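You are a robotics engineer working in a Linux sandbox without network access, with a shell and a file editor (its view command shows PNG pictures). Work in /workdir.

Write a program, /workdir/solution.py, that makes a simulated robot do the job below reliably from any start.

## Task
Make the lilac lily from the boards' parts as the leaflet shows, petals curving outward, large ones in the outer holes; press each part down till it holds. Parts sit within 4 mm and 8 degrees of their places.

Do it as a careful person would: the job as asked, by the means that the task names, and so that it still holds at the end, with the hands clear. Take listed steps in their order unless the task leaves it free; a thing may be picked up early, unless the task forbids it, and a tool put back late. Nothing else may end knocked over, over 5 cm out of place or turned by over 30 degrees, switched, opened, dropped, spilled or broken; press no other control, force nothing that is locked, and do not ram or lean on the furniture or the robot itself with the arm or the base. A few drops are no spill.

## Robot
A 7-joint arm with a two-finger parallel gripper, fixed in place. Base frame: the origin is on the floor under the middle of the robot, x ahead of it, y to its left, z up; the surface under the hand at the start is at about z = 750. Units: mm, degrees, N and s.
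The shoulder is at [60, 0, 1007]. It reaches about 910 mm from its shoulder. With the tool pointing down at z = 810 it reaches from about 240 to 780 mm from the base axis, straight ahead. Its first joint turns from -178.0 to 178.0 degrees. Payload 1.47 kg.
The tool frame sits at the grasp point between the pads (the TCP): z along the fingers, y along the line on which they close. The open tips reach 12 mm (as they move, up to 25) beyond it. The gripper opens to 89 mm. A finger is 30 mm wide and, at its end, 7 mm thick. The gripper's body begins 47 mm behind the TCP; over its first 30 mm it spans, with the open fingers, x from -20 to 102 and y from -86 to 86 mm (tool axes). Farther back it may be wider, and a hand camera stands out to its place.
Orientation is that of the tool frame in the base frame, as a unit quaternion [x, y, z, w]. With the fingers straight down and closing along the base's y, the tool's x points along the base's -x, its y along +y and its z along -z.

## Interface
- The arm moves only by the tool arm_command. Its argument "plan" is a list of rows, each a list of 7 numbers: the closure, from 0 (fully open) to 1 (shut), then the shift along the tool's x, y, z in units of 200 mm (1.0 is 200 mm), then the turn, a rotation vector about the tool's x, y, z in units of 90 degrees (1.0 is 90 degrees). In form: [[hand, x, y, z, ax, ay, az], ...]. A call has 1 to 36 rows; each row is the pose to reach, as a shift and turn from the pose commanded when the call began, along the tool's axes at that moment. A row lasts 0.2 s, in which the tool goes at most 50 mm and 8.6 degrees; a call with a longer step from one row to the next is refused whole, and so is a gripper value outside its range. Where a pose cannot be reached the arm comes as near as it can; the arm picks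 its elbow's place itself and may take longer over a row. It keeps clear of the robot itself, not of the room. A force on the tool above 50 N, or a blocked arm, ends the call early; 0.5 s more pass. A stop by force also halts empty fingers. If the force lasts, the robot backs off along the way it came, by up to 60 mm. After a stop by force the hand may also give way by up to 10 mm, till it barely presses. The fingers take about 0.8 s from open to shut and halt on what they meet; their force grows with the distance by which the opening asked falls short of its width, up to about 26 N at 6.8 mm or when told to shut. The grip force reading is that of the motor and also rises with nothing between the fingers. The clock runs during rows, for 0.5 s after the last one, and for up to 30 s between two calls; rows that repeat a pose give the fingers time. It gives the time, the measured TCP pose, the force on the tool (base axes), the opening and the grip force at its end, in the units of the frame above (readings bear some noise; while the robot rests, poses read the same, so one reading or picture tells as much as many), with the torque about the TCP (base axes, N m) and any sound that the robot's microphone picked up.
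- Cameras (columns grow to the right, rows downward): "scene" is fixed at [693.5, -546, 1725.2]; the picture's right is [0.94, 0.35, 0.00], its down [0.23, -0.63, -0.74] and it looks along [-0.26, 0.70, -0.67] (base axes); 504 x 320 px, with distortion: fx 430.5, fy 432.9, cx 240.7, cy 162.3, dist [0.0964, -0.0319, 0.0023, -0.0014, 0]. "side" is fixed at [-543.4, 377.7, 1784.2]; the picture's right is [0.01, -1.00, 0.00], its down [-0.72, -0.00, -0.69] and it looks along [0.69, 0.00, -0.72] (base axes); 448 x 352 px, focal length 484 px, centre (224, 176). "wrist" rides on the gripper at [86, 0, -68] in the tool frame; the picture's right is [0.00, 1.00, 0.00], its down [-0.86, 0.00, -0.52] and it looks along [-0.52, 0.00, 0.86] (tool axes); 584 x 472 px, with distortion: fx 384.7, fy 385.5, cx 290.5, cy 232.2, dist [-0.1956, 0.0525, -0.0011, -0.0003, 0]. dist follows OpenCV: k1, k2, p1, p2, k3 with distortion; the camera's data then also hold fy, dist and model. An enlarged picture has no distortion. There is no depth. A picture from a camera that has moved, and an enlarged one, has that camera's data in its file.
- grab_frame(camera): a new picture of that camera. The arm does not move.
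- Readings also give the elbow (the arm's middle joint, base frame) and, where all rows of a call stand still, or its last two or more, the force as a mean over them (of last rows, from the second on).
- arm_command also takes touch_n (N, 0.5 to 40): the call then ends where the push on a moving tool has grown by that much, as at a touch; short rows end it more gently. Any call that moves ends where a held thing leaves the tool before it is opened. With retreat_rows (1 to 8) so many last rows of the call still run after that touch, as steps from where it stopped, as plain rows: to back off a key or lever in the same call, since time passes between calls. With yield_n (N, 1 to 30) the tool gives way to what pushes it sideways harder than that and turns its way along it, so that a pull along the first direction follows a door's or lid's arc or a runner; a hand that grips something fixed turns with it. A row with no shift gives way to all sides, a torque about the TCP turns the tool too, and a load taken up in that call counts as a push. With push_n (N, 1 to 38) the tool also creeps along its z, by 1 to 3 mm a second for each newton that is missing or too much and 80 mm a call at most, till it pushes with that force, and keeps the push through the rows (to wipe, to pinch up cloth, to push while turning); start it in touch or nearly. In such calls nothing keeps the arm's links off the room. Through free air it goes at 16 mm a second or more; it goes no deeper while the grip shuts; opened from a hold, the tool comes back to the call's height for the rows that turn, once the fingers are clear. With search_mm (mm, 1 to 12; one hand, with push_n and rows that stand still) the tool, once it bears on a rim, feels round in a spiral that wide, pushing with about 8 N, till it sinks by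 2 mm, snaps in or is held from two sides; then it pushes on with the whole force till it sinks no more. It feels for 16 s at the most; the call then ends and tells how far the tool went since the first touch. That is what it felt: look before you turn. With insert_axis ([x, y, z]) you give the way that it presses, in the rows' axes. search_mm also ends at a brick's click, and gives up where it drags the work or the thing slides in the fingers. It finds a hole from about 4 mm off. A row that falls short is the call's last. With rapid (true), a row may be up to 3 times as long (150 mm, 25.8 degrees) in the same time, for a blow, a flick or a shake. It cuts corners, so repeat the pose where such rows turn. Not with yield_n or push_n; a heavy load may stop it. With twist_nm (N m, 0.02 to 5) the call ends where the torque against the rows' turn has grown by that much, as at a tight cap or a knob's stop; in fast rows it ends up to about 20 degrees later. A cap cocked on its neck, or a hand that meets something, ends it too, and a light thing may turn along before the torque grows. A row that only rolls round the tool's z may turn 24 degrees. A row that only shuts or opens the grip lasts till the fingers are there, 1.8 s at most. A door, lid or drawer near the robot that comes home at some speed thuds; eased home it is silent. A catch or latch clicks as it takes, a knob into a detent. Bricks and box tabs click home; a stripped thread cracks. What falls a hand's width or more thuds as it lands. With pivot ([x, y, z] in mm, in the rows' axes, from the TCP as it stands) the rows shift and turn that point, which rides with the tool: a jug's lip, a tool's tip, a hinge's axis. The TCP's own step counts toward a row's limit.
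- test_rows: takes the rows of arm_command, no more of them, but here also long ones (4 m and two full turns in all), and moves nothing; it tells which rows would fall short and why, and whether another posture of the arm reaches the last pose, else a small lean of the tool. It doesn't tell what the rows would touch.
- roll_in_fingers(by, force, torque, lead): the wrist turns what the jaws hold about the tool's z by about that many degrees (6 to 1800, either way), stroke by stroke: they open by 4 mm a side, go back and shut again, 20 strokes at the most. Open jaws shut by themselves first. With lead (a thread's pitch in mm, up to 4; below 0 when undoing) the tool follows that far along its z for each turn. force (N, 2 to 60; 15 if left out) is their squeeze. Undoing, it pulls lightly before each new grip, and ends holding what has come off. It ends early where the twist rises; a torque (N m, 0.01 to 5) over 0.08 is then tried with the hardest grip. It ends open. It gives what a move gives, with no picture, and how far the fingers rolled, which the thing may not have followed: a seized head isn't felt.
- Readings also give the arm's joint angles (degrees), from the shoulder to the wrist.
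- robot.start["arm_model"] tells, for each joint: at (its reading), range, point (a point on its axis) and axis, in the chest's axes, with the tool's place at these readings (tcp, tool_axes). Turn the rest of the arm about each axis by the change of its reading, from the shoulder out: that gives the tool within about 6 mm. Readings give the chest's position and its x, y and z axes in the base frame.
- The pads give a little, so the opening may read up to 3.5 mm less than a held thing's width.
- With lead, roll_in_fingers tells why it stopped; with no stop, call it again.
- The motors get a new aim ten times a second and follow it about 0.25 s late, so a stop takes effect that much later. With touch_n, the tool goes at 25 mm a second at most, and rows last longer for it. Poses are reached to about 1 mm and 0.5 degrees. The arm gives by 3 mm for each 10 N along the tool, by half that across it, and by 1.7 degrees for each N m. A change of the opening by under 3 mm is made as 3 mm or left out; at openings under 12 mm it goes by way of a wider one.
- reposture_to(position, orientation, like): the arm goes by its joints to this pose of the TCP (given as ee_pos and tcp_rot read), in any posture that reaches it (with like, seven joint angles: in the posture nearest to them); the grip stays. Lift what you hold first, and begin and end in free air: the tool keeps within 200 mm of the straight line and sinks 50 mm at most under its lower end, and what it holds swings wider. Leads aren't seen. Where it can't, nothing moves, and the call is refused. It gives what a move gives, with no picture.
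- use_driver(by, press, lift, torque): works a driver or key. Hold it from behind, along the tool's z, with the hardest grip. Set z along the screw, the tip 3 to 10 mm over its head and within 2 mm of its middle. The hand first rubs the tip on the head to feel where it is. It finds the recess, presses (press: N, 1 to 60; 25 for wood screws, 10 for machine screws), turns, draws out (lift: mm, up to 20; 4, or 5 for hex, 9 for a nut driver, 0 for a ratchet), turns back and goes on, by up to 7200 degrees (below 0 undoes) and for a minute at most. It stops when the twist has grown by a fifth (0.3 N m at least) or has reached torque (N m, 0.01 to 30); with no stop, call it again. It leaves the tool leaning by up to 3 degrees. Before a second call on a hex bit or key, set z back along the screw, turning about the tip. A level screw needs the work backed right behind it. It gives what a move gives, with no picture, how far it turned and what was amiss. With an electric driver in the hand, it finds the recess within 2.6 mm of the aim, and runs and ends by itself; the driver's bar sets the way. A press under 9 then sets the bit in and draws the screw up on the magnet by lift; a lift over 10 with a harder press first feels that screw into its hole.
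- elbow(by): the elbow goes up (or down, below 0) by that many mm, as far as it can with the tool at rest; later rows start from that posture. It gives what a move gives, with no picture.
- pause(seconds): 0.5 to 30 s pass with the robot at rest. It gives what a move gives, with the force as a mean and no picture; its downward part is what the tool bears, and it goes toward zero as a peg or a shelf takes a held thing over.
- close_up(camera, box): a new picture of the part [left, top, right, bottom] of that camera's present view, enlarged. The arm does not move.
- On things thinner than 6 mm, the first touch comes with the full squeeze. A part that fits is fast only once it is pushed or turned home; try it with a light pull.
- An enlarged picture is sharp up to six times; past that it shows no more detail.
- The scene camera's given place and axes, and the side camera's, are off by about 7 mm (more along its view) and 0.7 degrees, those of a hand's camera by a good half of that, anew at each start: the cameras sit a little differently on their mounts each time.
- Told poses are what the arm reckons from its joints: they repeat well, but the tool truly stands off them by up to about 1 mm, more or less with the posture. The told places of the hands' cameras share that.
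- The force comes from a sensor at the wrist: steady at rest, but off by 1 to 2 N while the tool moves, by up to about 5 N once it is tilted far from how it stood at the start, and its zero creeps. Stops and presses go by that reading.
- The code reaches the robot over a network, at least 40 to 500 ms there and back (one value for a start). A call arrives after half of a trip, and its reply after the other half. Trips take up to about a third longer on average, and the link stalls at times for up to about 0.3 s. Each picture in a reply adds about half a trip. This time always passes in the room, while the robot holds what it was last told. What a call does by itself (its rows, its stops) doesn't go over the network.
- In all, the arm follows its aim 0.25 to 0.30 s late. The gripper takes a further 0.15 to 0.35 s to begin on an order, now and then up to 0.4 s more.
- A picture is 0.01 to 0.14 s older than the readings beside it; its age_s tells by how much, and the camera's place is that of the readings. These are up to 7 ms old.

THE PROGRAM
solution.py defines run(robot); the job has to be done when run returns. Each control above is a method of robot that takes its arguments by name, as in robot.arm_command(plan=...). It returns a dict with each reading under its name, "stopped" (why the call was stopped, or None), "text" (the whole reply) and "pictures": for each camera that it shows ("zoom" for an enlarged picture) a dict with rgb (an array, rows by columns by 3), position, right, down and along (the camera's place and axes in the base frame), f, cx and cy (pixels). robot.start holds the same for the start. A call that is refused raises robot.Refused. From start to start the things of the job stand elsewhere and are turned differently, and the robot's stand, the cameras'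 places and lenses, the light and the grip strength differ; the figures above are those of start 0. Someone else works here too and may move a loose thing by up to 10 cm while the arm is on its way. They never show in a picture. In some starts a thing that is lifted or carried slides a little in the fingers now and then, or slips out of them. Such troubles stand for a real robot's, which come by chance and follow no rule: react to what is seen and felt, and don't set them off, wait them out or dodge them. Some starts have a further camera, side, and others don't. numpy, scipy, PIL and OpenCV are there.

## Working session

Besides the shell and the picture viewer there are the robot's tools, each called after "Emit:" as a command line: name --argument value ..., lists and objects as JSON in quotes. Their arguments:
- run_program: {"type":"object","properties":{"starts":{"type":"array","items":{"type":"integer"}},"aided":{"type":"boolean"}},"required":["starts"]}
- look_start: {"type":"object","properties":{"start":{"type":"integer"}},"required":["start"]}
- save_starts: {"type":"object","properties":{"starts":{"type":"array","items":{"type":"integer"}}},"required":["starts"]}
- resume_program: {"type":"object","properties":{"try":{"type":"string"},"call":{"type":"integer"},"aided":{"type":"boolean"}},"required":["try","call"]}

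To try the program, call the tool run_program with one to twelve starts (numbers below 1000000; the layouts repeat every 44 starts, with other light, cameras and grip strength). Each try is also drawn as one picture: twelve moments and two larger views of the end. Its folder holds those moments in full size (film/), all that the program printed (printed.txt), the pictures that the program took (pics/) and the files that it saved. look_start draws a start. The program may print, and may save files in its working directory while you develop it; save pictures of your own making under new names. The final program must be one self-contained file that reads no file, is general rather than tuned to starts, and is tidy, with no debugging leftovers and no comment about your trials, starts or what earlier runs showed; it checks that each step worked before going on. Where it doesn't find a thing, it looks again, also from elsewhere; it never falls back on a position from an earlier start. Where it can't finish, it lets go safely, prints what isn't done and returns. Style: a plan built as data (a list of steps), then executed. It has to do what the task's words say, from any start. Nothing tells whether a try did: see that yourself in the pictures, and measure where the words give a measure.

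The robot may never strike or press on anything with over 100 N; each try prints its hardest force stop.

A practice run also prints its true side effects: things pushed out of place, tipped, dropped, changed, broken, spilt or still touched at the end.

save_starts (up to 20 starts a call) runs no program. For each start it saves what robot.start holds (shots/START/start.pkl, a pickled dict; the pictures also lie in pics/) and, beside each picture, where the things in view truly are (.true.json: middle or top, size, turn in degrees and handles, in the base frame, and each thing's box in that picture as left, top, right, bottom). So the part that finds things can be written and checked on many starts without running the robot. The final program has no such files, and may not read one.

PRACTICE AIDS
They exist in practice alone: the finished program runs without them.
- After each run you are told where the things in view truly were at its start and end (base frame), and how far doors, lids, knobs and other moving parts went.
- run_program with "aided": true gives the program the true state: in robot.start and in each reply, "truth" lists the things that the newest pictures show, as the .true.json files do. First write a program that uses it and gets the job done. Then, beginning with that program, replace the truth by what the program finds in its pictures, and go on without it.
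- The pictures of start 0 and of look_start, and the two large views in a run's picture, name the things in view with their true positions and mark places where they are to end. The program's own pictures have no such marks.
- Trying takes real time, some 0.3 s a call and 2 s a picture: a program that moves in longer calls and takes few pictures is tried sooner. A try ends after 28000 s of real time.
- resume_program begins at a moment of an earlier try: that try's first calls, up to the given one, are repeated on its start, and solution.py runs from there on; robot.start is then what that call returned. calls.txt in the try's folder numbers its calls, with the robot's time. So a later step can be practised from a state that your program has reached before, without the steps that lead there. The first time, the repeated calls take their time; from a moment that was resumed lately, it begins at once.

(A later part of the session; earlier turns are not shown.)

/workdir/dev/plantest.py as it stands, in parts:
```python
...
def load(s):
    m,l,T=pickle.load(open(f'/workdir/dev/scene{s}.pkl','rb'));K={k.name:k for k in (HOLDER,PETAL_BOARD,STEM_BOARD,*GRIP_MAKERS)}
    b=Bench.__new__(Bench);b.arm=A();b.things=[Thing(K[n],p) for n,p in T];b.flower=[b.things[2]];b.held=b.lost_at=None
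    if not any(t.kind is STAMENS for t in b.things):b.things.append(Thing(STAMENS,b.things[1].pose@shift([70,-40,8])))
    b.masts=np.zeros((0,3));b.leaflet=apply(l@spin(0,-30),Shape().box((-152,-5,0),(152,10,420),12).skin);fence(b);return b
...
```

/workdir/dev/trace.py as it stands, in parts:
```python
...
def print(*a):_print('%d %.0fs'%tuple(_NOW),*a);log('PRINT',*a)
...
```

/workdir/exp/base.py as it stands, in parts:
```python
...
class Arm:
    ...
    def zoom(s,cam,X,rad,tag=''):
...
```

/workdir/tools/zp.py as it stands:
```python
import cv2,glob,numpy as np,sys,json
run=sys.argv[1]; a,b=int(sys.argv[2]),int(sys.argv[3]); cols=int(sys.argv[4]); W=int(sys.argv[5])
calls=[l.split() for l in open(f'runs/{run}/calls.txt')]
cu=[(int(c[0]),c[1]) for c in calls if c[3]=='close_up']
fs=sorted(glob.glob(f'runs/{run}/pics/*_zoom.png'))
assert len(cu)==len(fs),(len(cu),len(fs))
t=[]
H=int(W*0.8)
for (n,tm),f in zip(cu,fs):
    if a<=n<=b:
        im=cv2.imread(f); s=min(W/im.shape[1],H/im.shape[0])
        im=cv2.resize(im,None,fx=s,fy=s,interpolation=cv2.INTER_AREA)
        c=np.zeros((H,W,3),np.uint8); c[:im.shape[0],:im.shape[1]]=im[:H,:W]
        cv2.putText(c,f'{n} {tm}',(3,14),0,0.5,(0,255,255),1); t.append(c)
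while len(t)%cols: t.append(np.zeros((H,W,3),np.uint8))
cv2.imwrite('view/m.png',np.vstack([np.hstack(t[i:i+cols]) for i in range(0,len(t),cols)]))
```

```bash
cd /workdir && python tools/zp.py 054_start311204 51 133 8 240; cat dev/probe050.py; python - <<'E'
import json,glob,numpy as np
np.set_printoptions(precision=2,suppress=True)
run='054_start311204'
calls=[l.split() for l in open(f'runs/{run}/calls.txt')]
cu=[(int(c[0]),c[1]) for c in calls if c[3]=='close_up']
for (n,t),f in zip(cu,sorted(glob.glob(f'runs/{run}/pics/*zoom.json'))):
    d=json.load(open(f))
    if 50<=n<=135 and d['position'][2]<1500: print(n,t,np.round(d['position']),np.array(d['along']),np.array(d['right']))
E
```

```text
"""Builds the chenille lily: stem, leaf pair, calyx, large petals, small petals, stamens.

Every thing is found by fitting its shape to the pictures of all the cameras. A part that cannot go
home in the grip that it can be picked up with is first stood up elsewhere and gripped anew.
Poses are 4 x 4 matrices in the base frame; units are mm, degrees and N.
"""
import re
from collections import namedtuple
from contextlib import suppress
from functools import cached_property, lru_cache
from heapq import heappop, heappush
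from itertools import product, takewhile, zip_longest

import cv2
import numpy as np
from scipy.spatial import cKDTree
from scipy.spatial.transform import Rotation

# ---------------------------------------------------------------- geometry

TABLE = 750.0
X, Y, Z = np.eye(3)


def length(v):
    return np.linalg.norm(v, axis=-1)


def unit(v):
    return np.asarray(v, float) / (length(v)[..., None] + 1e-12)


def spin(axis, degrees):
    """The turn about axis 0, 1 or 2; an array of angles gives an array of poses."""
    a = np.radians(np.asarray(degrees, float))
    i, j = (axis + 1) % 3, (axis + 2) % 3
    pose = np.zeros(a.shape + (4, 4))
    pose[..., axis, axis] = pose[..., 3, 3] = 1
    pose[..., i, i] = pose[..., j, j] = np.cos(a)
    pose[..., j, i] = np.sin(a)
    pose[..., i, j] = -pose[..., j, i]
    return pose


def shift(offset):
    return frame(np.eye(3), offset)


def frame(axes, origin=(0, 0, 0)):
    pose = np.eye(4)
    pose[:3, :3], pose[:3, 3] = axes, origin
    return pose


def twist(motion):
    """The pose for a shift (first three numbers) and a rotation vector (last three)."""
    return frame(Rotation.from_rotvec(motion[3:6], degrees=True).as_matrix(), motion[:3])


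def untwist(pose):
    return np.r_[pose[:3, 3], Rotation.from_matrix(pose[:3, :3]).as_rotvec(degrees=True)]


def about(point, motion):
    return shift(point) @ motion @ shift(-np.asarray(point))


def aligning(a, b):
    """The least turn that takes direction a to direction b."""
    axis = np.cross(a, b) + 1e-9 * X
    return twist(np.r_[0, 0, 0, unit(axis) * between(a, b)])


def between(a, b):
    return np.degrees(np.arccos(np.clip((unit(a) * unit(b)).sum(-1), -1, 1)))


def turn_between(a, b):
    trace = (a[..., :3, :3] * b[..., :3, :3]).sum((-1, -2))
    return np.degrees(np.arccos(np.clip((trace - 1) / 2, -1, 1)))


def heading(v):
    return np.degrees(np.arctan2(v[..., 1], v[..., 0]))


def wrap(degrees, period=360):
    return (degrees + period / 2) % period - period / 2


def apply(pose, points):
    return np.asarray(points) @ pose[:3, :3].T + pose[:3, 3]


inverse = np.linalg.inv

# ---------------------------------------------------------------- the robot's shape

SHOULDER = np.array([60.0, 0, 1007])
UPPER_ARM = np.array([52.5, 0, 293])
FOREARM = np.array([-77.5, 0, 342.5])
HAND = np.array([-76, 0, 246.8])
JOINT_LOW = np.array([-130, -55, -100, 32, -172, -78, -172])
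JOINT_HIGH = np.array([160, 105, 100, 162, 172, 145, 172])
POST = np.array([-120, 200])    # the camera post on the robot's stand
OPEN = 88.8
CAMERA = shift([86.5, 0, -68]) @ spin(1, -31.1) @ spin(2, 90)


def forward(q):
    """The tool's pose, the elbow and the wrist for joint angles q, or for an array of them."""
    q = np.moveaxis(np.asarray(q, float), -1, 0)
    elbow = shift(SHOULDER) @ spin(2, q[0]) @ spin(1, q[1]) @ spin(2, q[2]) @ shift(UPPER_ARM)
    wrist = elbow @ spin(1, q[3]) @ shift(FOREARM)
    tool = wrist @ spin(2, q[4]) @ spin(1, q[5]) @ shift(HAND) @ spin(2, q[6] + 180)
    return tool, elbow[..., :3, 3], wrist[..., :3, 3]


def clears_post(q):
    forearm = np.linspace(*forward(q)[1:], 8)
    return length(forearm[..., :2] - POST).min(0) > 88


def postures(tool):
    """Joint angles that reach a pose, sampled over the last joint."""
    q7 = np.arange(-164.0, 165, 2)
    hand = tool @ spin(2, -180 - q7)
    reach = tool[:3, 3] - hand[:, :3, :3] @ HAND - SHOULDER
    bend = (length(reach) ** 2 - UPPER_ARM @ UPPER_ARM - FOREARM @ FOREARM) / (
        2 * length(UPPER_ARM) * length(FOREARM))
    q7, hand, reach, bend = (a[abs(bend) < 1] for a in (q7, hand, reach, bend))
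    if not len(q7):
        return np.zeros((0, 7))
    q4 = np.degrees(np.arccos(bend)) + between(UPPER_ARM, FOREARM)
    in_forearm = spin(1, -q4)[:, :3, :3] @ UPPER_ARM + FOREARM
    in_hand = np.einsum("nji,nj->ni", hand[:, :3, :3], reach)
    cosine = in_forearm[:, 2] / np.hypot(in_hand[:, 0], in_hand[:, 2])
    found = []
    for wrist_side in (1, -1):
        q6 = wrap(np.degrees(wrist_side * np.arccos(cosine.clip(-1, 1))
                             - np.arctan2(in_hand[:, 0], in_hand[:, 2])))
        q5 = wrap(heading(in_forearm)
                  - heading(np.einsum("nij,nj->ni", spin(1, q6)[:, :3, :3], in_hand)))
        upper = hand @ spin(1, -q6) @ spin(2, -q5) @ spin(1, -q4)
        for side in (1, -1):
            q1, q2 = heading(side * upper[:, :3, 2]), side * between(upper[:, :3, 2], Z)
            q3 = heading(side * upper[:, 2, :2] * [-1, 1])
            found.append(np.c_[q1, q2, q3, q4, q5, q6, q7][abs(cosine) < 1])
    q = np.vstack(found)
    q = q[((q > JOINT_LOW) & (q < JOINT_HIGH)).all(1) & (q[:, 5] > 8)]
    return q[clears_post(q)]


def awkwardness(q):
    """A cost that is low with the elbow up, the wrist bent down and the joints well inside their ranges."""
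    room = np.minimum(q - JOINT_LOW, JOINT_HIGH - q)
    return (0.5 * abs(q[..., 2]) + 0.1 * abs(q[..., 4]) + 2 * (22 - q[..., 5]).clip(0, 30)
            + (18 - room).clip(0).sum(-1))


def track(q, goal):
    """The joint angles that a straight move from q to the goal ends in, or None."""
    for _ in range(25):
        poses = forward(q + 0.01 * np.eye(8, 7, -1))[0]
        error = untwist(inverse(poses[0]) @ goal) / [17, 17, 17, 1, 1, 1]
        if length(error) < 0.03:
            return q if ((q > JOINT_LOW) & (q < JOINT_HIGH)).all() else None
        change = inverse(poses[0]) @ poses[1:] * 100
        slope = np.c_[change[:, :3, 3] / 17, np.degrees(change[:, [2, 0, 1], [1, 2, 0]])]
        step = slope @ np.linalg.solve(slope.T @ slope + 1e-4 * np.eye(6), error)
        q = q + step * min(1, 8 / abs(step).max())
    return None


def tip_depth(opening):
    return np.sqrt(55 ** 2 - (min(opening, OPEN) / 2 - 8.2) ** 2) - 30.2


def hand_boxes(opening):
    """The +y half of the hand as boxes in the tool frame, each with the room that it is given."""
    y, z = opening / 2, tip_depth(opening)
    boxes = np.array([
        [-15, y, z - 38, 15, y + 6.5, z, 0],                  # pad
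        [-8, y + 6, z - 42, 8, y + 13.5, z - 7, 0],           # finger
        [-14, y + 2, z - 75, 14, y + 20, z - 40, 1],          # knuckles
        [-12, y + 2, z - 75, 12, y + 28, z - 51, 1],
        [-7, 20, z - 98, 7, 0.8 * y + 55, z - 60, 2],         # outer link
        [-26, -50, -80, 26, 50, -47, 3],                      # body
        [-37, -52, -160, 37, 52, -80, 6],
        [-57, -22, -128, 0, 22, -80, 6],                      # plug
        [72, -17, -85, 101, 17, -57, 4],                      # camera
        [0, -17, -125, 114, 17, -76, 4]])
    return boxes[:, :3], boxes[:, 3:6], boxes[:, 6]


def hand_corners(opening):
    """The corners of the hand's boxes, by side and box; the last four of each are toward +x."""
    low, high, _ = hand_boxes(opening)
    half = np.array([list(product(*zip(a - [2, 0.5, 2], b + 2))) for a, b in zip(low, high)])
    return np.array([half, half * [1, -1, 1]])


def arm_balls(q):
    """Balls (x, y, z, radius) that cover the arm."""
    tool, elbow, wrist = forward(q)
    chain = np.c_[[*apply(tool, np.outer((95, 170, 245), -Z)), wrist, elbow, SHOULDER, SHOULDER / 2],
                  [42, 58, 62, 75, 105, 105, 130]]
    return np.linspace(chain[:-1], chain[1:], 10).reshape(-1, 4)


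def arm_hides(q, point, eye):
    balls, way = arm_balls(q), unit(eye - point)
    along = ((balls[:, :3] - point) @ way).clip(0)
    return (length(balls[:, :3] - point - np.outer(along, way)) < balls[:, 3]).any()


# ---------------------------------------------------------------- shapes

class Shape:
    """A body made of convex pieces, with points all over its skin and holes in its top."""

    def __init__(self):
        self.corners = np.zeros((0, 3))
        self.pieces = []
        self.skin = np.zeros((0, 3))
        self.holes = np.zeros((0, 3))

    def add(self, grid, skin):
        index = len(self.corners) + np.arange(grid.size // 3).reshape(grid.shape[:-1])
        self.corners = np.vstack([self.corners, grid.reshape(-1, 3)])
        skin = np.vstack([self.skin, skin.reshape(-1, 3)])
        self.skin = skin[np.unique(np.round(skin / 2.5), axis=0, return_index=True)[1]]
        self.middle = self.skin.mean(0)
        return index

    def box(self, low, high, spacing=4):
        ticks = [np.linspace(a, b, int((b - a) / spacing) + 2) for a, b in zip(low, high)]
        grid = np.stack(np.meshgrid(*ticks), -1).reshape(-1, 3)
        outside = (grid == high).any(1) | (grid == low)[:, :2].any(1)
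        corners = np.array(list(product(*map(np.linspace, low, high, (5, 5, 2)))))
        self.pieces.append(self.add(corners, grid[outside]))
        return self

    def turned(self, profile, sides=16):
        """A body of revolution about z from (radius, height) pairs."""
        def rings(radius, height, count):
            a = np.arange(count) * 2 * np.pi / count
            return np.stack([np.outer(radius, np.cos(a)), np.outer(radius, np.sin(a)),
                             np.outer(height, np.ones(count))], -1)

        radius, height = np.array(profile, float).T
        capped = np.c_[np.r_[0, radius, 0], np.r_[height[0], height, height[-1]]]
        fine = np.vstack([np.linspace(a, b, int(length(b - a) / 4) + 2)
                          for a, b in zip(capped, capped[1:])])
        index = self.add(rings(radius * 2 / (1 + np.cos(np.pi / sides)), height, sides),
                         rings(*fine.T, sides))
        self.pieces += [index[k:k + 2].ravel() for k in range(len(radius) - 1)]
        return self

    def blade(self, blade, yaw=0):
        """A curved, cupped blade with round edges that grows upward and toward +y."""
        spine, normal = blade_spine(blade)
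        width, across = np.array(blade.widths), np.linspace(-1, 1, 5)
        cup = blade.cup[0] * width + blade.cup[1] * width ** 2 / 10
        sheet = (spine[:, None] + np.outer(width, across)[..., None] * X
                 + np.outer(cup, across ** 2)[..., None] * normal[:, None])
        a = np.arange(8)[:, None] * np.pi / 4
        pile = 1.04 * blade.pile * (np.cos(a) * X + np.sin(a) * normal[:, None, None])
        grid = apply(spin(2, yaw), sheet[:, :, None] + pile)
        index = self.add(grid, np.vstack([grid, (grid[1:] + grid[:-1]) / 2])[:, :, ::2])
        self.pieces += [index[k:k + 2, j:j + 2].ravel()
                        for k in range(len(width) - 1) for j in range(4)]
        return self

    def drilled(self, holes):
        self.holes = np.array(holes, float)
        return self

    def sample(self, count):
        """So many points, spread evenly over the skin."""
        chosen, distance = [], length(self.skin - self.middle)
        for _ in range(count):
            chosen.append(self.skin[distance.argmax()])
            reach = length(self.skin - chosen[-1])
            distance = np.minimum(distance, reach) if len(chosen) > 1 else reach
        return np.array(chosen)


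Blade = namedtuple("Blade", "root length bend pile cup widths")


def blade_spine(blade):
    """Points along a blade's middle line, and the normals of its inner face there."""
    t = np.linspace(0, 1, 2 * len(blade.widths) - 1)
    lean = np.radians(np.polyval(blade.bend, t))
    steps = np.c_[0 * t, np.sin(lean), np.cos(lean)][1::2] * blade.length / (len(blade.widths) - 1)
    spine = np.cumsum(np.vstack([np.r_[0, blade.root], steps]), 0)
    return spine, np.c_[0 * t, -np.cos(lean), np.sin(lean)][::2]


LARGE_BLADE = Blade((-0.57, 22.23), 89.97, (66.87, 20.77, 23.71), 2.36, (0.31, 0.03),
                    (1.7, 5.7, 9.1, 11.9, 14.3, 15.5, 15.9, 16.2, 16.1, 14.8, 12.3, 8.0, 1.3))
SMALL_BLADE = Blade((-0.1, 23.6), 76.23, (83.29, -13.64, 9.53), 2.45, (0.36, -0.04),
                    (1.7, 4.2, 6.4, 8.1, 9.8, 10.7, 10.9, 11.0, 11.0, 10.0, 8.4, 5.3, 0.8))
LEAF_BLADE = Blade((7.49, 4.0), 63.16, (44.64, 7.47, 59.24), 2.5, (0, 0.29),
                   (0, 2.9, 4.7, 6.4, 7.9, 8.6, 8.9, 9.0, 8.9, 8.0, 6.6, 4.3, 0.6))
PEG = [(1.9, 0), (2.7, 1), (2.7, 9), (2.7, 18.6), (3.9, 19.2), (3.9, 21.2), (2.7, 22)]


# ---------------------------------------------------------------- the things of the job

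def colour_gains(rgb):
    """What evens out a camera's brightness and colour cast, going by the dark grey table."""
    pixels = cv2.blur(rgb.astype(np.float32), (5, 5)).reshape(-1, 3)
    dark = pixels[pixels[:, 1].argsort()[len(pixels) // 20:len(pixels) // 4]]
    return np.float32([44, 44.5, 40.7]) / np.median(dark, 0)


def lilac(view):
    r, g, b = view.channels
    return (r + b > 2.22 * g + 4) & (b > 0.93 * r)


def green(view):
    r, g, b = view.channels
    return (r + b < 1.58 * g - 2) & (r < 0.87 * g)


def wood(view):
    r, g, b = view.channels
    return (r - b > 0.34 * g + 3) & (r > 1.06 * g) & (r < 1.8 * g)


def greyness(view):
    """The brightness of pixels that have no colour, else 0."""
    r, g, b = view.channels
    return g * ((abs(r - b) < 0.29 * g) & (abs(r + b - 2 * g) < 0.2 * g))


def pale(view):
    return greyness(view) > np.clip(1.8 * np.percentile(view.channels[1], 15), 65, 110)


def white(view):
    """Slender things that are grey or white and brighter than the table around them, or lilac."""
    grey, size = greyness(view), min(250, int(50 * view.scale))
    ground = cv2.medianBlur(grey.astype(np.uint8), size | 1)
    found = ((grey > 1.3 * ground + 5) & (grey > 45) | lilac(view)).astype(np.uint8)
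    brush = cv2.getStructuringElement(cv2.MORPH_ELLIPSE, (size // 17 | 3,) * 2)
    return cv2.morphologyEx(cv2.medianBlur(found, 3), cv2.MORPH_CLOSE, brush)


def ring(radius, first, height):
    return [apply(spin(2, first + yaw), [radius, 0, height]) for yaw in (0, 120, 240)]


def board():
    return Shape().box((-120, -75, 0), (120, 75, 8), 5)


# How far a thing may be from where it is thought to be: shifts, turns, squash.
LOOSE = (15, 15, 15, 20, 20, 20, 0)
FLAT = (15, 15, 0.1, 0.05, 0.05, 10, 0)
SETTLED = (0.3, 0.3, 0.2, 0.02, 0.02, 0.5, 0)
UNTURNED = (0.3, 0.3, 0.2, 0.02, 0.02, 0, 0)
NUDGED = (1, 1, 1, 3, 3, 3, 0)
SHIFTED = (3, 3, 3, 0.5, 0.5, 0.5, 0)
GRIPPED = (1, 0.7, 2, 3, 3, 3, 0.03)
CARRIED = (1, 0.3, 2, 0.1, 3, 0.1, 0.03)

# likely: the share of its outline that has to match for a thing to count as seen.
Kind = namedtuple("Kind", "name colour shape freedom likely", defaults=[0.45])
HOLDER = Kind("holder", pale, Shape().turned([(55, 10), (55, 15), (54, 16), (13, 16), (13, 50)], 64)
              .drilled([(0, 0, 47.5)]), FLAT)
PETAL_BOARD = Kind("petal board", wood, board().box((-87, 3, 8), (87, 27, 26))
< truncated lines 376-1844 >
...art], bench.views(before), bench.things, NUDGED).solve(4)
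        if match < part.kind.likely or length(part.skin - before).mean() > 6:
            self.tried_grips.pop()
            bench.look_again(part.kind.colour, before.mean(0))
            raise Setback("it was not where it had been seen")
        tool = pick_pose(part, pick.grip)[0]
        sunk = 1.5 - min(hand_height(tool, pick.opening), hand_height(tool, closed_opening(pick.grip)))
        tool = shift(max(0, sunk) * Z) @ tool
        arm.fingers(pick.opening)
        came_near, unloaded = arm.move(tool @ shift(-35 * Z)), arm.force[2]
        if not (came_near and arm.move(tool, 4, touch_n=5)) and length((tool - arm.tool)[:3, 3]) > 3:
            self.tried_grips.append(pick.grip)
            self.lose(part, "the fingers met something")
        arm.fingers(pick.grip.shut)
        arm.rows(np.zeros((3, 6)))
        bench.things.remove(part)
        bench.held, self.lay_up = part, part.pose[2, :3]
        self.limit_grip(HOME if pick.seat.depth else MOVE)
        part.pose, part.tool = arm.tool @ inverse(pick.grip.hold), arm.tool
        self.lift(tool, unloaded)
        self.check_hold()

    def lift(self, start, unloaded):
        """Lifts the gripped part, unless something heavier comes along."""
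        arm = self.arm
        arm.move(shift(12 * Z) @ start, 5)
        if arm.force[2] < unloaded - 1.2:
            arm.move(start, 3, touch_n=12)
            self.lose(self.bench.held, "it is caught")
        if not arm.move(shift(LIFT * Z) @ start, 10):
            arm.move(shift(LIFT * Z) @ start, 10)

    def feels_part(self):
        """A part that slides takes the load off the fingers for a moment, so they get time to follow."""
        arm = self.arm
        if arm.opening > 1.5 and arm.squeeze <= 0.35:
            arm.rows(np.zeros((3, 6)))
        return arm.opening > 1.5 and arm.squeeze > 0.35

    def check_hold(self, also=np.zeros((0, 3))):
        """Makes sure that the part is in the fingers. If it is bound for a hole, measures how it
        sits there, and returns the views, which also show the given points."""
        bench, arm, part = self.bench, self.arm, self.bench.held
        part.follow(arm.tool)
        part.scale = scale = np.clip(arm.opening / self.grip.width, FLATTEST, 1)
        expected, views = part.pose, bench.views(np.vstack([part.skin, also])) if self.grip.serves else []
        unchanged = abs(arm.opening - (self.seen_opening or self.grip.width)) < 2
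        trials = ([([(0, 0)], 0.5)] * unchanged + [(SLIPS, 0.65)] if self.seen_opening
                  else [(SLIPS, part.kind.likely - 0.1 * self.feels_part())])
        for slips, needed in trials if views else []:
            if self.fit_in_hand(views, slips) > needed:
                self.seen_opening, self.knocked = arm.opening, False
                self.check_roll()
                return views
            part.pose, part.scale = expected, scale
        if not self.feels_part():
            self.lose(part, "it is not in the fingers")
        if self.knocked or not unchanged:
            self.limit_grip(MOVE)
        return views

    def check_roll(self):
        """A petal that is held by its edges, and has rolled between the pads, gives way to a push."""
        arm, part, grip = self.arm, self.bench.held, self.grip
        if part.kind in BLADES and not grip.rolls:
            roll, share = between(arm.tool[:3, 1], (part.pose @ grip.hold)[:3, 1]), arm.opening / grip.width
            self.limit_grip(MOVE if share < 0.35 else STAND if share < 0.44 or roll > 10 else HOME)

    def limit_grip(self, use):
        self.grip = self.grip._replace(serves=min(use, self.grip.serves))

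    def fit_in_hand(self, views, slips):
        """The part is squashed between the pads, and may have slid down or swivelled there."""
        bench, arm, part = self.bench, self.arm, self.bench.held
        downhill = np.degrees(np.arctan2(-arm.tool[2, 0], -arm.tool[2, 2]))
        pads = arm.tool @ shift(12 * Z) @ spin(1, downhill)
        poses = [pads @ shift(slide * Z) @ spin(1, swivel) @ inverse(pads) @ part.pose
                 for swivel, slide in slips]
        freedom = CARRIED if self.seen_opening and part.kind not in BLADES else GRIPPED
        return best_fit(part, poses, views, bench.things, 8, freedom, pads)

    @property
    def hold(self):
        """The tool's pose as seen from the foot of the held part."""
        return inverse(self.bench.held.foot) @ self.bench.held.tool

    def lose(self, part, why):
        """Lets go, and looks where the part is now."""
        self.let_go()
        self.bench.forget(part)
        self.bench.look_again(part.kind.colour, np.r_[part.middle[:2], TABLE + 20], 300)
        raise Setback(why)

    def put_down(self, step):
        """Takes the held part home if it can, else to where it can be gripped better."""
        bench, arm, part = self.bench, self.arm, self.bench.held
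        seat = self.carry(step)
        self.line_up(seat)
        arm.snapped, unloaded = False, arm.force[2]
        if seat.depth:
            self.insert(seat, unloaded)
        if seat.final and step.press:
            self.press_home(seat, step.press, unloaded)
        else:
            self.lower(seat, 3 * (self.grip.rolls and seat.depth > 0), 4, 3)
        self.let_go()
        bench.open_wide()
        if seat.final and step.press and arm.snapped:
            bench.add_fast(part, seat.pose)
        elif self.inspect(part, seat) and seat.final and not step.press:
            bench.flower.append(part)
        return part in bench.flower

    def carry(self, step):
        """Carries the part to the best kind of seat that has not failed too often in this grip."""
        bench = self.bench
        bench.glance_at(bench.the(HOLDER), bench.fixed)
        planner = Planner(bench, step, bench.held, TIGHT)
        grip = self.grip._replace(lead=self.hold)
        for rank, seats in enumerate(planner.destinations(self.lay_up)):
            while seats and self.placings.count(rank) < 3:
                self.placings.append(rank)
                placing = planner.best_placing(seats, grip, self.arm.joints)
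                if not placing:
                    break
                try:
                    if bench.travel(placing.posture):
                        return placing.seat
                except Setback:
                    self.check_hold()
                    raise
                seats = [seat for seat in seats if seat is not placing.seat]
        self.set_down()
        self.lose(bench.held, "there was nowhere to take it")

    def set_down(self):
        """Lowers the held part till it rests on something."""
        arm, part = self.arm, self.bench.held
        part.follow(arm.tool)
        arm.move_by((TABLE + 2 - part.skin[:, 2].min()) * Z, 5, touch_n=3)

    def above(self, seat, height):
        return shift(height * Z) @ seat.pose @ self.hold

    def foot_offset(self, seat):
        return (self.arm.tool @ inverse(self.hold) - seat.pose)[:3, 3]

    def sight(self, seat):
        """Measures the held part and its seat in the same pictures."""
        bench, planned = self.bench, seat.pose
        around = np.vstack([thing.skin for thing in bench.group(seat.base)])
        views = self.check_hold(around[length(around - planned[:3, 3]) < 70])
        if seat.depth:
            bench.confirm(seat.base, views)
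        if length((seat.pose - planned)[:3, 3]) > 10:
            self.back_out(seat, "its seat has been moved")
        if self.grip.serves < seat.demand or turn_between(self.above(seat, 0), self.arm.tool) > 25:
            self.back_out(seat, "it has turned in the fingers")

    def line_up(self, seat):
        """Brings the part over the seat. One that is to be laid down may touch down early."""
        arm = self.arm
        for _ in range(4):
            self.sight(seat)
            goal = self.above(seat, seat.depth + HOVER)
            near = length((goal - arm.tool)[:3, 3]) < 30 and turn_between(goal, arm.tool) < 10
            if not arm.move(goal, 5, touch_n=4):
                break
            if near:
                return
        if seat.depth:
            self.back_out(seat, "it could not be lined up")

    def lower(self, seat, height, force, step):
        """Goes down to a height over the seat, or to a touch; tells whether it got there."""
        self.arm.move_by((height - self.foot_offset(seat)[2]) * Z, step, touch_n=force)
        return self.foot_offset(seat)[2] < height + 2

    def insert(self, seat, unloaded):
        """Starts the part on its way in, and looks that it is in.

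        Feeling round for a hole drags a board along, so there it is left to a second try.
        """
        arm, may_feel = self.arm, seat.final or self.placings[-1] in self.placings[:-1]
        self.lower(seat, seat.depth - 9, 3, 2)
        for options in ({}, {"search_mm": 4})[:1 + may_feel]:
            if self.foot_offset(seat)[2] > seat.depth - 4:
                arm.press(6, unloaded, **options)
        self.sight(seat)
        offset = self.foot_offset(seat)
        if offset[2] > seat.depth - 4 or length(offset[:2]) > (6 if seat.final else 10):
            self.back_out(seat, "it did not find the hole")

    def press_home(self, seat, force, unloaded):
        """Presses till the part, and all under it, has snapped in. A part that jams is left there."""
        arm, opening = self.arm, self.arm.opening
        if self.lower(seat, -7, 4, 3) and not arm.snapped:
            self.back_out(seat, "it met nothing to snap into")
        if not arm.snapped:
            arm.press(force, unloaded)
        seated = abs(self.foot_offset(seat)[2]) < 4 and abs(arm.opening - opening) < 2
        if seated and arm.snaps <= len(self.bench.pressed_parts()):
            arm.press(force + 8, unloaded)
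        if not arm.snapped and arm.move_by(8 * Z, 1, touch_n=5):
            self.limit_grip(STAND)
            self.back_out(seat, "it did not snap in")

    def back_out(self, seat, why):
        self.knocked = True
        self.arm.move_by((seat.depth + HOVER + 20 - self.foot_offset(seat)[2]) * Z, 10)
        raise Setback(why)

    def let_go(self):
        """Opens the fingers and draws the hand back till it is clear."""
        bench, arm, part = self.bench, self.arm, self.bench.held
        if part:
            part.pose, part.scale = arm.tool @ inverse(self.hold), 1.0
            bench.things.append(part)
            bench.held = None
            arm.fingers(release_opening(self.grip))
        arm.move(arm.aim @ shift(-bench.space().way_out(arm.tool, arm.opening) * Z), 12)

    def inspect(self, part, seat):
        """Looks where a part has ended up that was let go; tells whether it is upright on the seat."""
        bench, spot = self.bench, apply(seat.pose, part.kind.shape.middle)
        poses = [seat.pose, part.pose]
        views = bench.views(np.vstack([surroundings(spot, 75), part.skin]))
        if seat.depth:
            bench.confirm(seat.base, views)
            poses += [seat.pose @ spin(2, yaw) for yaw in range(0, 360, 20)]
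        if coloured_share(views, part.kind.colour, part.skin)[1].mean() < 1.7:
            views = bench.look_at(spot, 230, views)
        match = best_fit(part, poses, views, bench.things)
        if match < part.kind.likely + 0.2:
            part.pose, views = seat.pose, bench.survey(spot, 280)
            bench.find_again(seat.base, views)
            match = best_fit(part, [seat.pose, *poses], views, bench.things)
        if match < part.kind.likely:
            bench.forget(part)
            bench.find_parts(part.kind.colour, views, spot, 170)
            return False
        return between(part.pose[:3, 2], Z) < 6 and length((part.pose - seat.pose)[:3, 3]) < 4

    def withdraw(self, step):
        """Lays down what is still held, and takes the hand clear."""
        bench, arm = self.bench, self.arm
        if bench.held:
            self.placings = []
            self.limit_grip(MOVE)
            with suppress(Setback, Stuck):
                self.put_down(step)
        if bench.held:
            self.set_down()
            self.let_go()
        bench.reaches(tucked(arm.joints))


# ---------------------------------------------------------------- the plan

# A part goes on a base, in one of the places (spot on the base, turn from the thing it is facing),
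# goes on or in by depth, and is pressed with so many newtons till it snaps; with 0, it slides home.
Step = namedtuple("Step", "part base facing places depth press")


def any_turn(height, every=15):
    return [(height * Z, yaw) for yaw in range(0, 360, every)]


def curving_outward(radius, first):
    return [(spot, heading(spot) - 90) for spot in ring(radius, first, 20.5)]


PLAN = [Step(STEM, HOLDER, HOLDER, any_turn(20), 30, 22),
        Step(LEAVES, STEM, STEM, any_turn(75), 65, 0),
        Step(CALYX, STEM, LEAVES, any_turn(126, 60), 14, 26),
        *[Step(LARGE, CALYX, CALYX, curving_outward(16.5, 90), 17.5, 16)] * 3,
        *[Step(SMALL, CALYX, CALYX, curving_outward(10.5, 30), 17.5, 16)] * 3,
        Step(STAMENS, CALYX, CALYX, any_turn(20.5), 17.5, 16)]


def outstanding(bench):
    """The steps whose parts are not in the flower."""
    built = [thing.kind for thing in bench.flower]
    return [step for k, step in enumerate(PLAN) if PLAN[:k + 1].count(step) > built.count(step.part)]


def run(robot):
    a=np.array([66.4, 38.2, 0.6, 74.7, -17.1, 100.0, 153.4]); b=np.array([84.3, 2.4, -3.7, 145.5, -103.9, 46.5, -52.0])
    def go(ts):
        for t in ts:
            q=a+t*(b-a); goal=forward(q)[0]
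            m=robot.reposture_to(position=goal[:3, 3].tolist(), like=q.tolist(), orientation=Rotation.from_matrix(goal[:3, :3]).as_quat().tolist())
        r=robot.close_up(camera="scene",box=[150,50,310,180])
        h=[(x["centre"], x["yaw"]) for x in r.get("truth", []) if "holder" in x["name"]]
        print(ts,m["time_s"],m["joint angles"],m["gripper_width"],h)
        return abs(h[0][1]+147)<2
    back=(0.8,0.6,0.5,0.4,0.3,0.2,0.15,0.1,0.05,0)
    for ts in ((0.2,0.4,0.6,0.8,1),back,(0.33,0.67,1),back,(0.5,1),back,(1,)):
        if not go(ts): break
51 86.6 [ 597. -221. 1032.] [-0.35  0.38 -0.86] [-0.73 -0.68 -0.  ]
58 96.9 [ 617. -293. 1024.] [-0.27  0.46 -0.85] [-0.87 -0.5   0.  ]
61 103.0 [ 617.  -18. 1024.] [-0.26 -0.46 -0.85] [ 0.87 -0.5   0.  ]
64 107.7 [357. -52. 986.] [ 0.6  -0.35 -0.72] [ 0.5   0.87 -0.  ]
69 115.4 [ 684. -235.  917.] [-0.45 -0.26 -0.86] [ 0.5  -0.87 -0.  ]
88 144.1 [ 608. -383.  866.] [-0.18 -0.49 -0.85] [ 0.95 -0.32 -0.02]
95 156.7 [ 581. -418.  943.] [ 0.1   0.07 -0.99] [-0.94  0.32 -0.07]
105 171.3 [ 575. -448.  940.] [ 0.1   0.07 -0.99] [-0.94  0.32 -0.07]
113 180.5 [ 451. -236.  858.] [0.71 0.7  0.11] [-0.7   0.71  0.03]
118 187.2 [ 451. -235.  820.] [0.71 0.7  0.11] [-0.7   0.71  0.03]
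131 208.0 [ 460. -465.  930.] [-0.    0.52 -0.86] [-1. -0.  0.]
```

View /workdir/view/m.png

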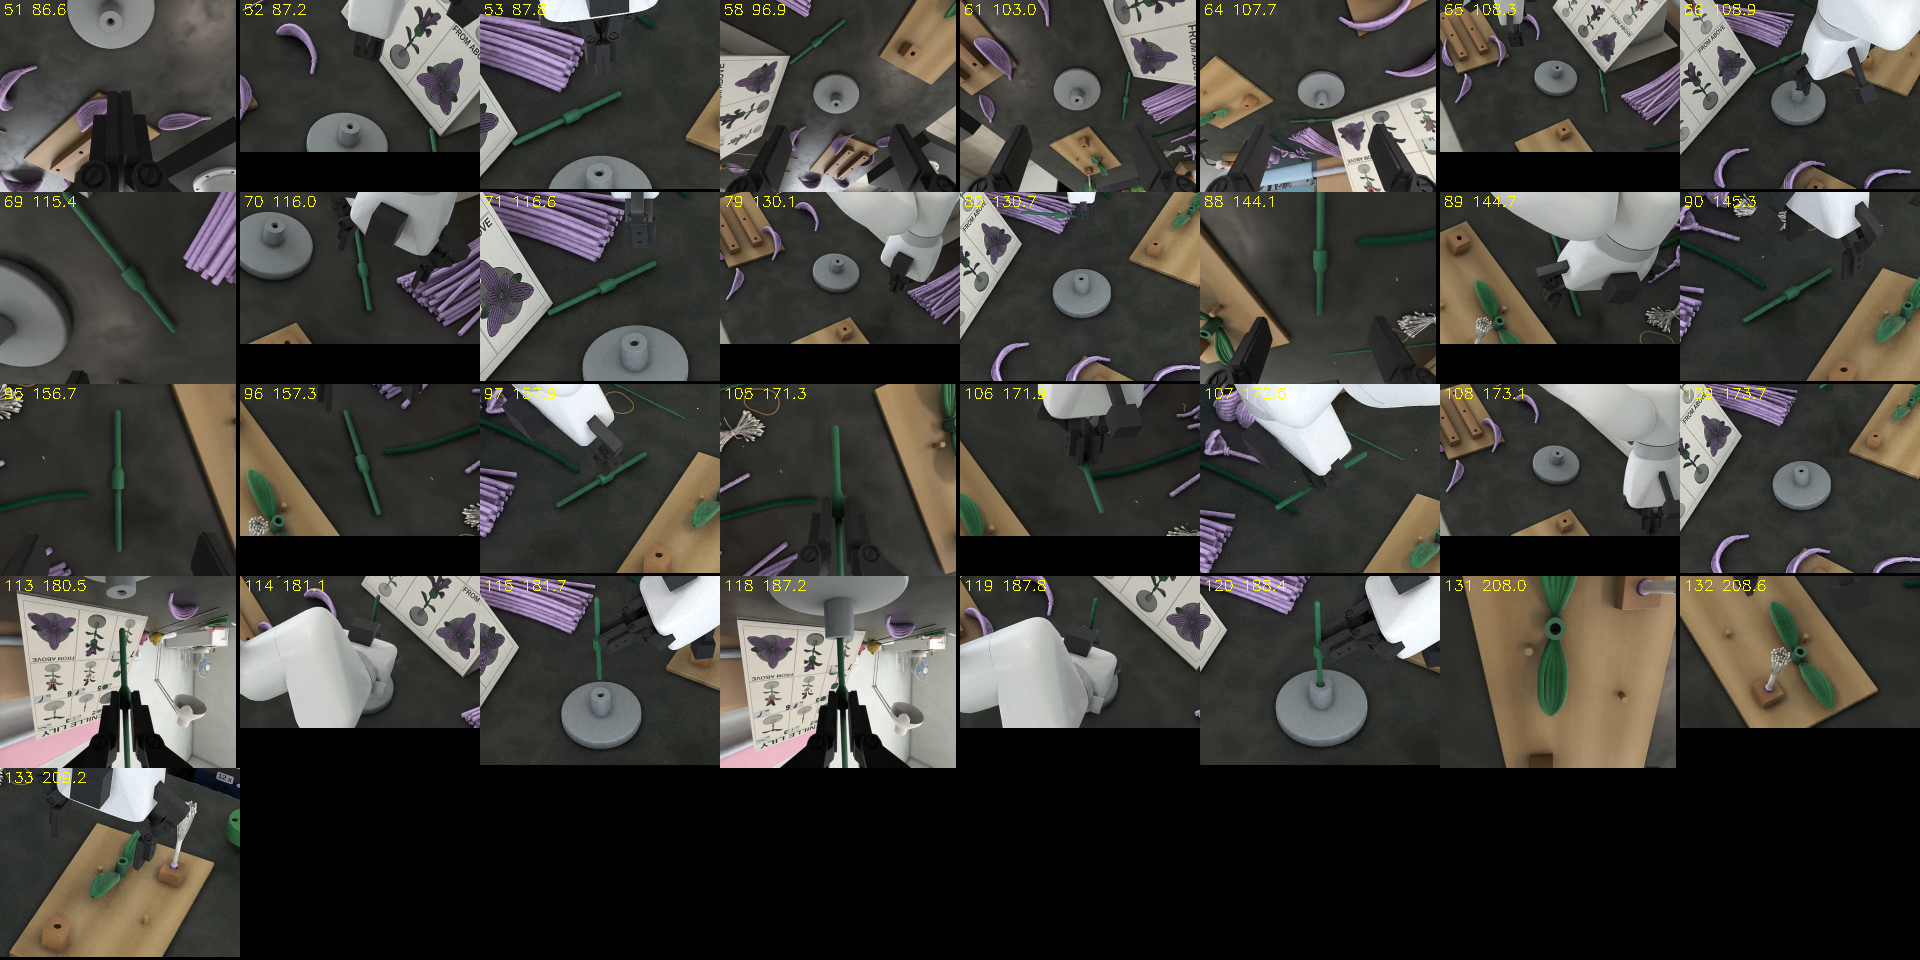

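```bash
cd /workdir && cmp solution.py final054.py && cat > solution.py <<'E'
def run(robot):
    s=robot.start
    print({k:s[k] for k in ("time_s","ee_pos","tcp_rot","ft_force","gripper_width","joint angles")}, s.get("stopped"))
    robot.grab_frame(camera="scene"); robot.grab_frame(camera="side")
E
```

```text
(no output)
```

Emit:
resume_program --try "054_start311204" --call 66

```text
start 311204: the program ran to its end; ended at 110 s after 2 calls; force stops 0; side effects: none; picture: runs/055_start311204/film.png
truly, at the start (base frame, mm): iron stem holder middle [539.0, -149.0, 775.0], turned -128.0 degrees; green leaf pair middle [457.0, -445.0, 770.0], turned -93.0 degrees; large lily petal middle [428.0, 275.0, 757.0], turned 125.0 degrees; large lily petal middle [559.0, 47.0, 757.0], turned 15.0 degrees; large lily petal middle [429.0, 0.0, 760.0], turned 2.0 degrees; small lily petal middle [314.0, 48.0, 758.0], turned 162.0 degrees; small lily petal middle [306.0, 227.0, 753.0], turned 81.0 degrees; small lily petal middle [300.0, -79.0, 753.0], turned -36.0 degrees; taped lily stem middle [468.0, -308.0, 828.0], turned -87.0 degrees; green lily calyx middle [356.0, -573.0, 769.0], turned -68.0 degrees; white lily stamen bunch middle [403.0, -468.0, 811.0], turned -87.0 degrees; petal board middle [385.0, 90.0, 763.0], turned -90.0 degrees; lily leaflet middle [787.0, -41.0, 926.0], turned -89.0 degrees
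truly, at the end (base frame, mm): iron stem holder middle [539.0, -149.0, 775.0], turned -128.0 degrees; green leaf pair middle [456.0, -445.0, 770.0], turned -93.0 degrees; large lily petal middle [428.0, 275.0, 757.0], turned 125.0 degrees; large lily petal middle [559.0, 47.0, 757.0], turned 15.0 degrees; large lily petal middle [429.0, 0.0, 760.0], turned 2.0 degrees; small lily petal middle [314.0, 48.0, 758.0], turned 162.0 degrees; small lily petal middle [306.0, 227.0, 753.0], turned 81.0 degrees; small lily petal middle [300.0, -79.0, 753.0], turned -36.0 degrees; taped lily stem middle [633.0, -230.0, 756.0], turned 153.0 degrees; green lily calyx middle [356.0, -573.0, 769.0], turned -68.0 degrees; white lily stamen bunch middle [402.0, -469.0, 811.0], turned -87.0 degrees; petal board middle [385.0, 90.0, 763.0], turned -90.0 degrees; stem board middle [439.0, -396.0, 768.0], turned -87.0 degrees; lily leaflet middle [787.0, -41.0, 926.0], turned -89.0 degrees; lilac pipe cleaner middle [812.0, -264.0, 778.0]; lilac pipe cleaner middle [811.0, -248.0, 759.0]
{'time_s': 108.9, 'ee_pos': [442.9, -101.3, 938.7], 'tcp_rot': [0.256, 0.96, -0.029, 0.107], 'ft_force': [-0.5, 0.1, 0.2], 'gripper_width': 88.8, 'joint angles': [-6.5, -20.8, -6.7, 146.1, -9.1, 42.6, -157.1]} None
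```

Emit:
resume_program --try "054_start311204" --call 71

```text
start 311204: the program ran to its end; ended at 118 s after 2 calls; force stops 0; side effects: none; picture: runs/056_start311204/film.png
truly, at the start (base frame, mm): iron stem holder middle [539.0, -149.0, 775.0], turned -128.0 degrees; green leaf pair middle [457.0, -445.0, 770.0], turned -93.0 degrees; large lily petal middle [428.0, 275.0, 757.0], turned 125.0 degrees; large lily petal middle [559.0, 47.0, 757.0], turned 15.0 degrees; large lily petal middle [429.0, 0.0, 760.0], turned 2.0 degrees; small lily petal middle [314.0, 48.0, 758.0], turned 162.0 degrees; small lily petal middle [306.0, 227.0, 753.0], turned 81.0 degrees; small lily petal middle [300.0, -79.0, 753.0], turned -36.0 degrees; taped lily stem middle [468.0, -308.0, 828.0], turned -87.0 degrees; green lily calyx middle [356.0, -573.0, 769.0], turned -68.0 degrees; white lily stamen bunch middle [403.0, -468.0, 811.0], turned -87.0 degrees; petal board middle [385.0, 90.0, 763.0], turned -90.0 degrees; lily leaflet middle [787.0, -41.0, 926.0], turned -89.0 degrees
truly, at the end (base frame, mm): iron stem holder middle [539.0, -149.0, 775.0], turned -128.0 degrees; green leaf pair middle [456.0, -445.0, 770.0], turned -93.0 degrees; large lily petal middle [428.0, 275.0, 757.0], turned 125.0 degrees; large lily petal middle [559.0, 47.0, 757.0], turned 15.0 degrees; large lily petal middle [429.0, 0.0, 760.0], turned 2.0 degrees; small lily petal middle [314.0, 48.0, 758.0], turned 162.0 degrees; small lily petal middle [306.0, 227.0, 753.0], turned 81.0 degrees; small lily petal middle [300.0, -79.0, 753.0], turned -36.0 degrees; taped lily stem middle [633.0, -230.0, 756.0], turned 153.0 degrees; green lily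 calyx middle [356.0, -573.0, 769.0], turned -68.0 degrees; white lily stamen bunch middle [402.0, -469.0, 811.0], turned -87.0 degrees; lilac pipe cleaner middle [812.0, -264.0, 778.0]; lilac pipe cleaner middle [812.0, -261.0, 768.0]; lilac pipe cleaner middle [816.0, -259.0, 774.0]; lilac pipe cleaner middle [812.0, -252.0, 763.0]; lilac pipe cleaner middle [811.0, -248.0, 759.0]
{'time_s': 116.6, 'ee_pos': [609.0, -277.8, 848.9], 'tcp_rot': [0.966, 0.26, 0.0, -0.001], 'ft_force': [-0.2, 0.2, 0.1], 'gripper_width': 88.8, 'joint angles': [-24.7, 34.8, -2.8, 88.3, 1.9, 57.0, -58.1]} None
```

Emit:
resume_program --try "054_start311204" --call 78

```text
start 311204: the program ran to its end; ended at 131 s after 2 calls; force stops 0; side effects: lily stem is still touched; picture: runs/057_start311204/film.png
truly, at the start (base frame, mm): iron stem holder middle [539.0, -149.0, 775.0], turned -128.0 degrees; green leaf pair middle [457.0, -445.0, 770.0], turned -93.0 degrees; large lily petal middle [428.0, 275.0, 757.0], turned 125.0 degrees; large lily petal middle [559.0, 47.0, 757.0], turned 15.0 degrees; large lily petal middle [429.0, 0.0, 760.0], turned 2.0 degrees; small lily petal middle [314.0, 48.0, 758.0], turned 162.0 degrees; small lily petal middle [306.0, 227.0, 753.0], turned 81.0 degrees; small lily petal middle [300.0, -79.0, 753.0], turned -36.0 degrees; taped lily stem middle [468.0, -308.0, 828.0], turned -87.0 degrees; green lily calyx middle [356.0, -573.0, 769.0], turned -68.0 degrees; white lily stamen bunch middle [403.0, -468.0, 811.0], turned -87.0 degrees; petal board middle [385.0, 90.0, 763.0], turned -90.0 degrees; lily leaflet middle [787.0, -41.0, 926.0], turned -89.0 degrees
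truly, at the end (base frame, mm): iron stem holder middle [539.0, -149.0, 775.0], turned -128.0 degrees; green leaf pair middle [456.0, -445.0, 770.0], turned -93.0 degrees; large lily petal middle [428.0, 275.0, 757.0], turned 125.0 degrees; large lily petal middle [559.0, 47.0, 757.0], turned 15.0 degrees; large lily petal middle [429.0, 0.0, 760.0], turned 2.0 degrees; small lily petal middle [314.0, 48.0, 758.0], turned 162.0 degrees; small lily petal middle [306.0, 227.0, 753.0], turned 81.0 degrees; small lily petal middle [300.0, -79.0, 753.0], turned -36.0 degrees; taped lily stem middle [657.0, -249.0, 819.0], turned -103.0 degrees; green lily calyx middle [356.0, -573.0, 769.0], turned -68.0 degrees; white lily stamen bunch middle [402.0, -469.0, 811.0], turned -87.0 degrees; lilac pipe cleaner middle [812.0, -264.0, 778.0]; lilac pipe cleaner middle [812.0, -261.0, 768.0]; lilac pipe cleaner middle [816.0, -259.0, 774.0]; lilac pipe cleaner middle [812.0, -252.0, 763.0]; lilac pipe cleaner middle [811.0, -248.0, 759.0]
{'time_s': 129.7, 'ee_pos': [609.3, -277.6, 837.6], 'tcp_rot': [0.966, 0.259, -0.008, -0.007], 'ft_force': [-0.2, -0.5, -0.5], 'gripper_width': 5.7, 'joint angles': [-24.8, 36.6, -2.6, 87.1, 1.7, 57.6, -57.9]} None
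```

```bash
cd /workdir && cp solution.py dev/probe_state.py && cp final054.py solution.py
```

```text
(no output)
```

```bash
cd /workdir && ls runs/056_start311204/pics runs/057_start311204/pics | head -30; python - <<'E'
import cv2,glob,numpy as np
rows=[]
for cam,box in (('scene',(230,20,430,200)),('side',(100,20,300,200))):
    r=[]
    for run in ('055','056','057'):
        f=sorted(glob.glob(f'runs/{run}_start311204/pics/*_{cam}.png'))[-1]
        im=cv2.imread(f)[box[1]:box[3],box[0]:box[2]]
        r.append(cv2.resize(im,None,fx=2.6,fy=2.6,interpolation=cv2.INTER_CUBIC))
    rows.append(np.hstack(r))
cv2.imwrite('view/m.png',np.vstack(rows))
E
```

```text
runs/056_start311204/pics:
091_zoom.json
091_zoom.png
092_scene.json
092_scene.png
093_side.json
093_side.png

runs/057_start311204/pics:
103_scene.json
103_scene.png
104_side.json
104_side.png
```

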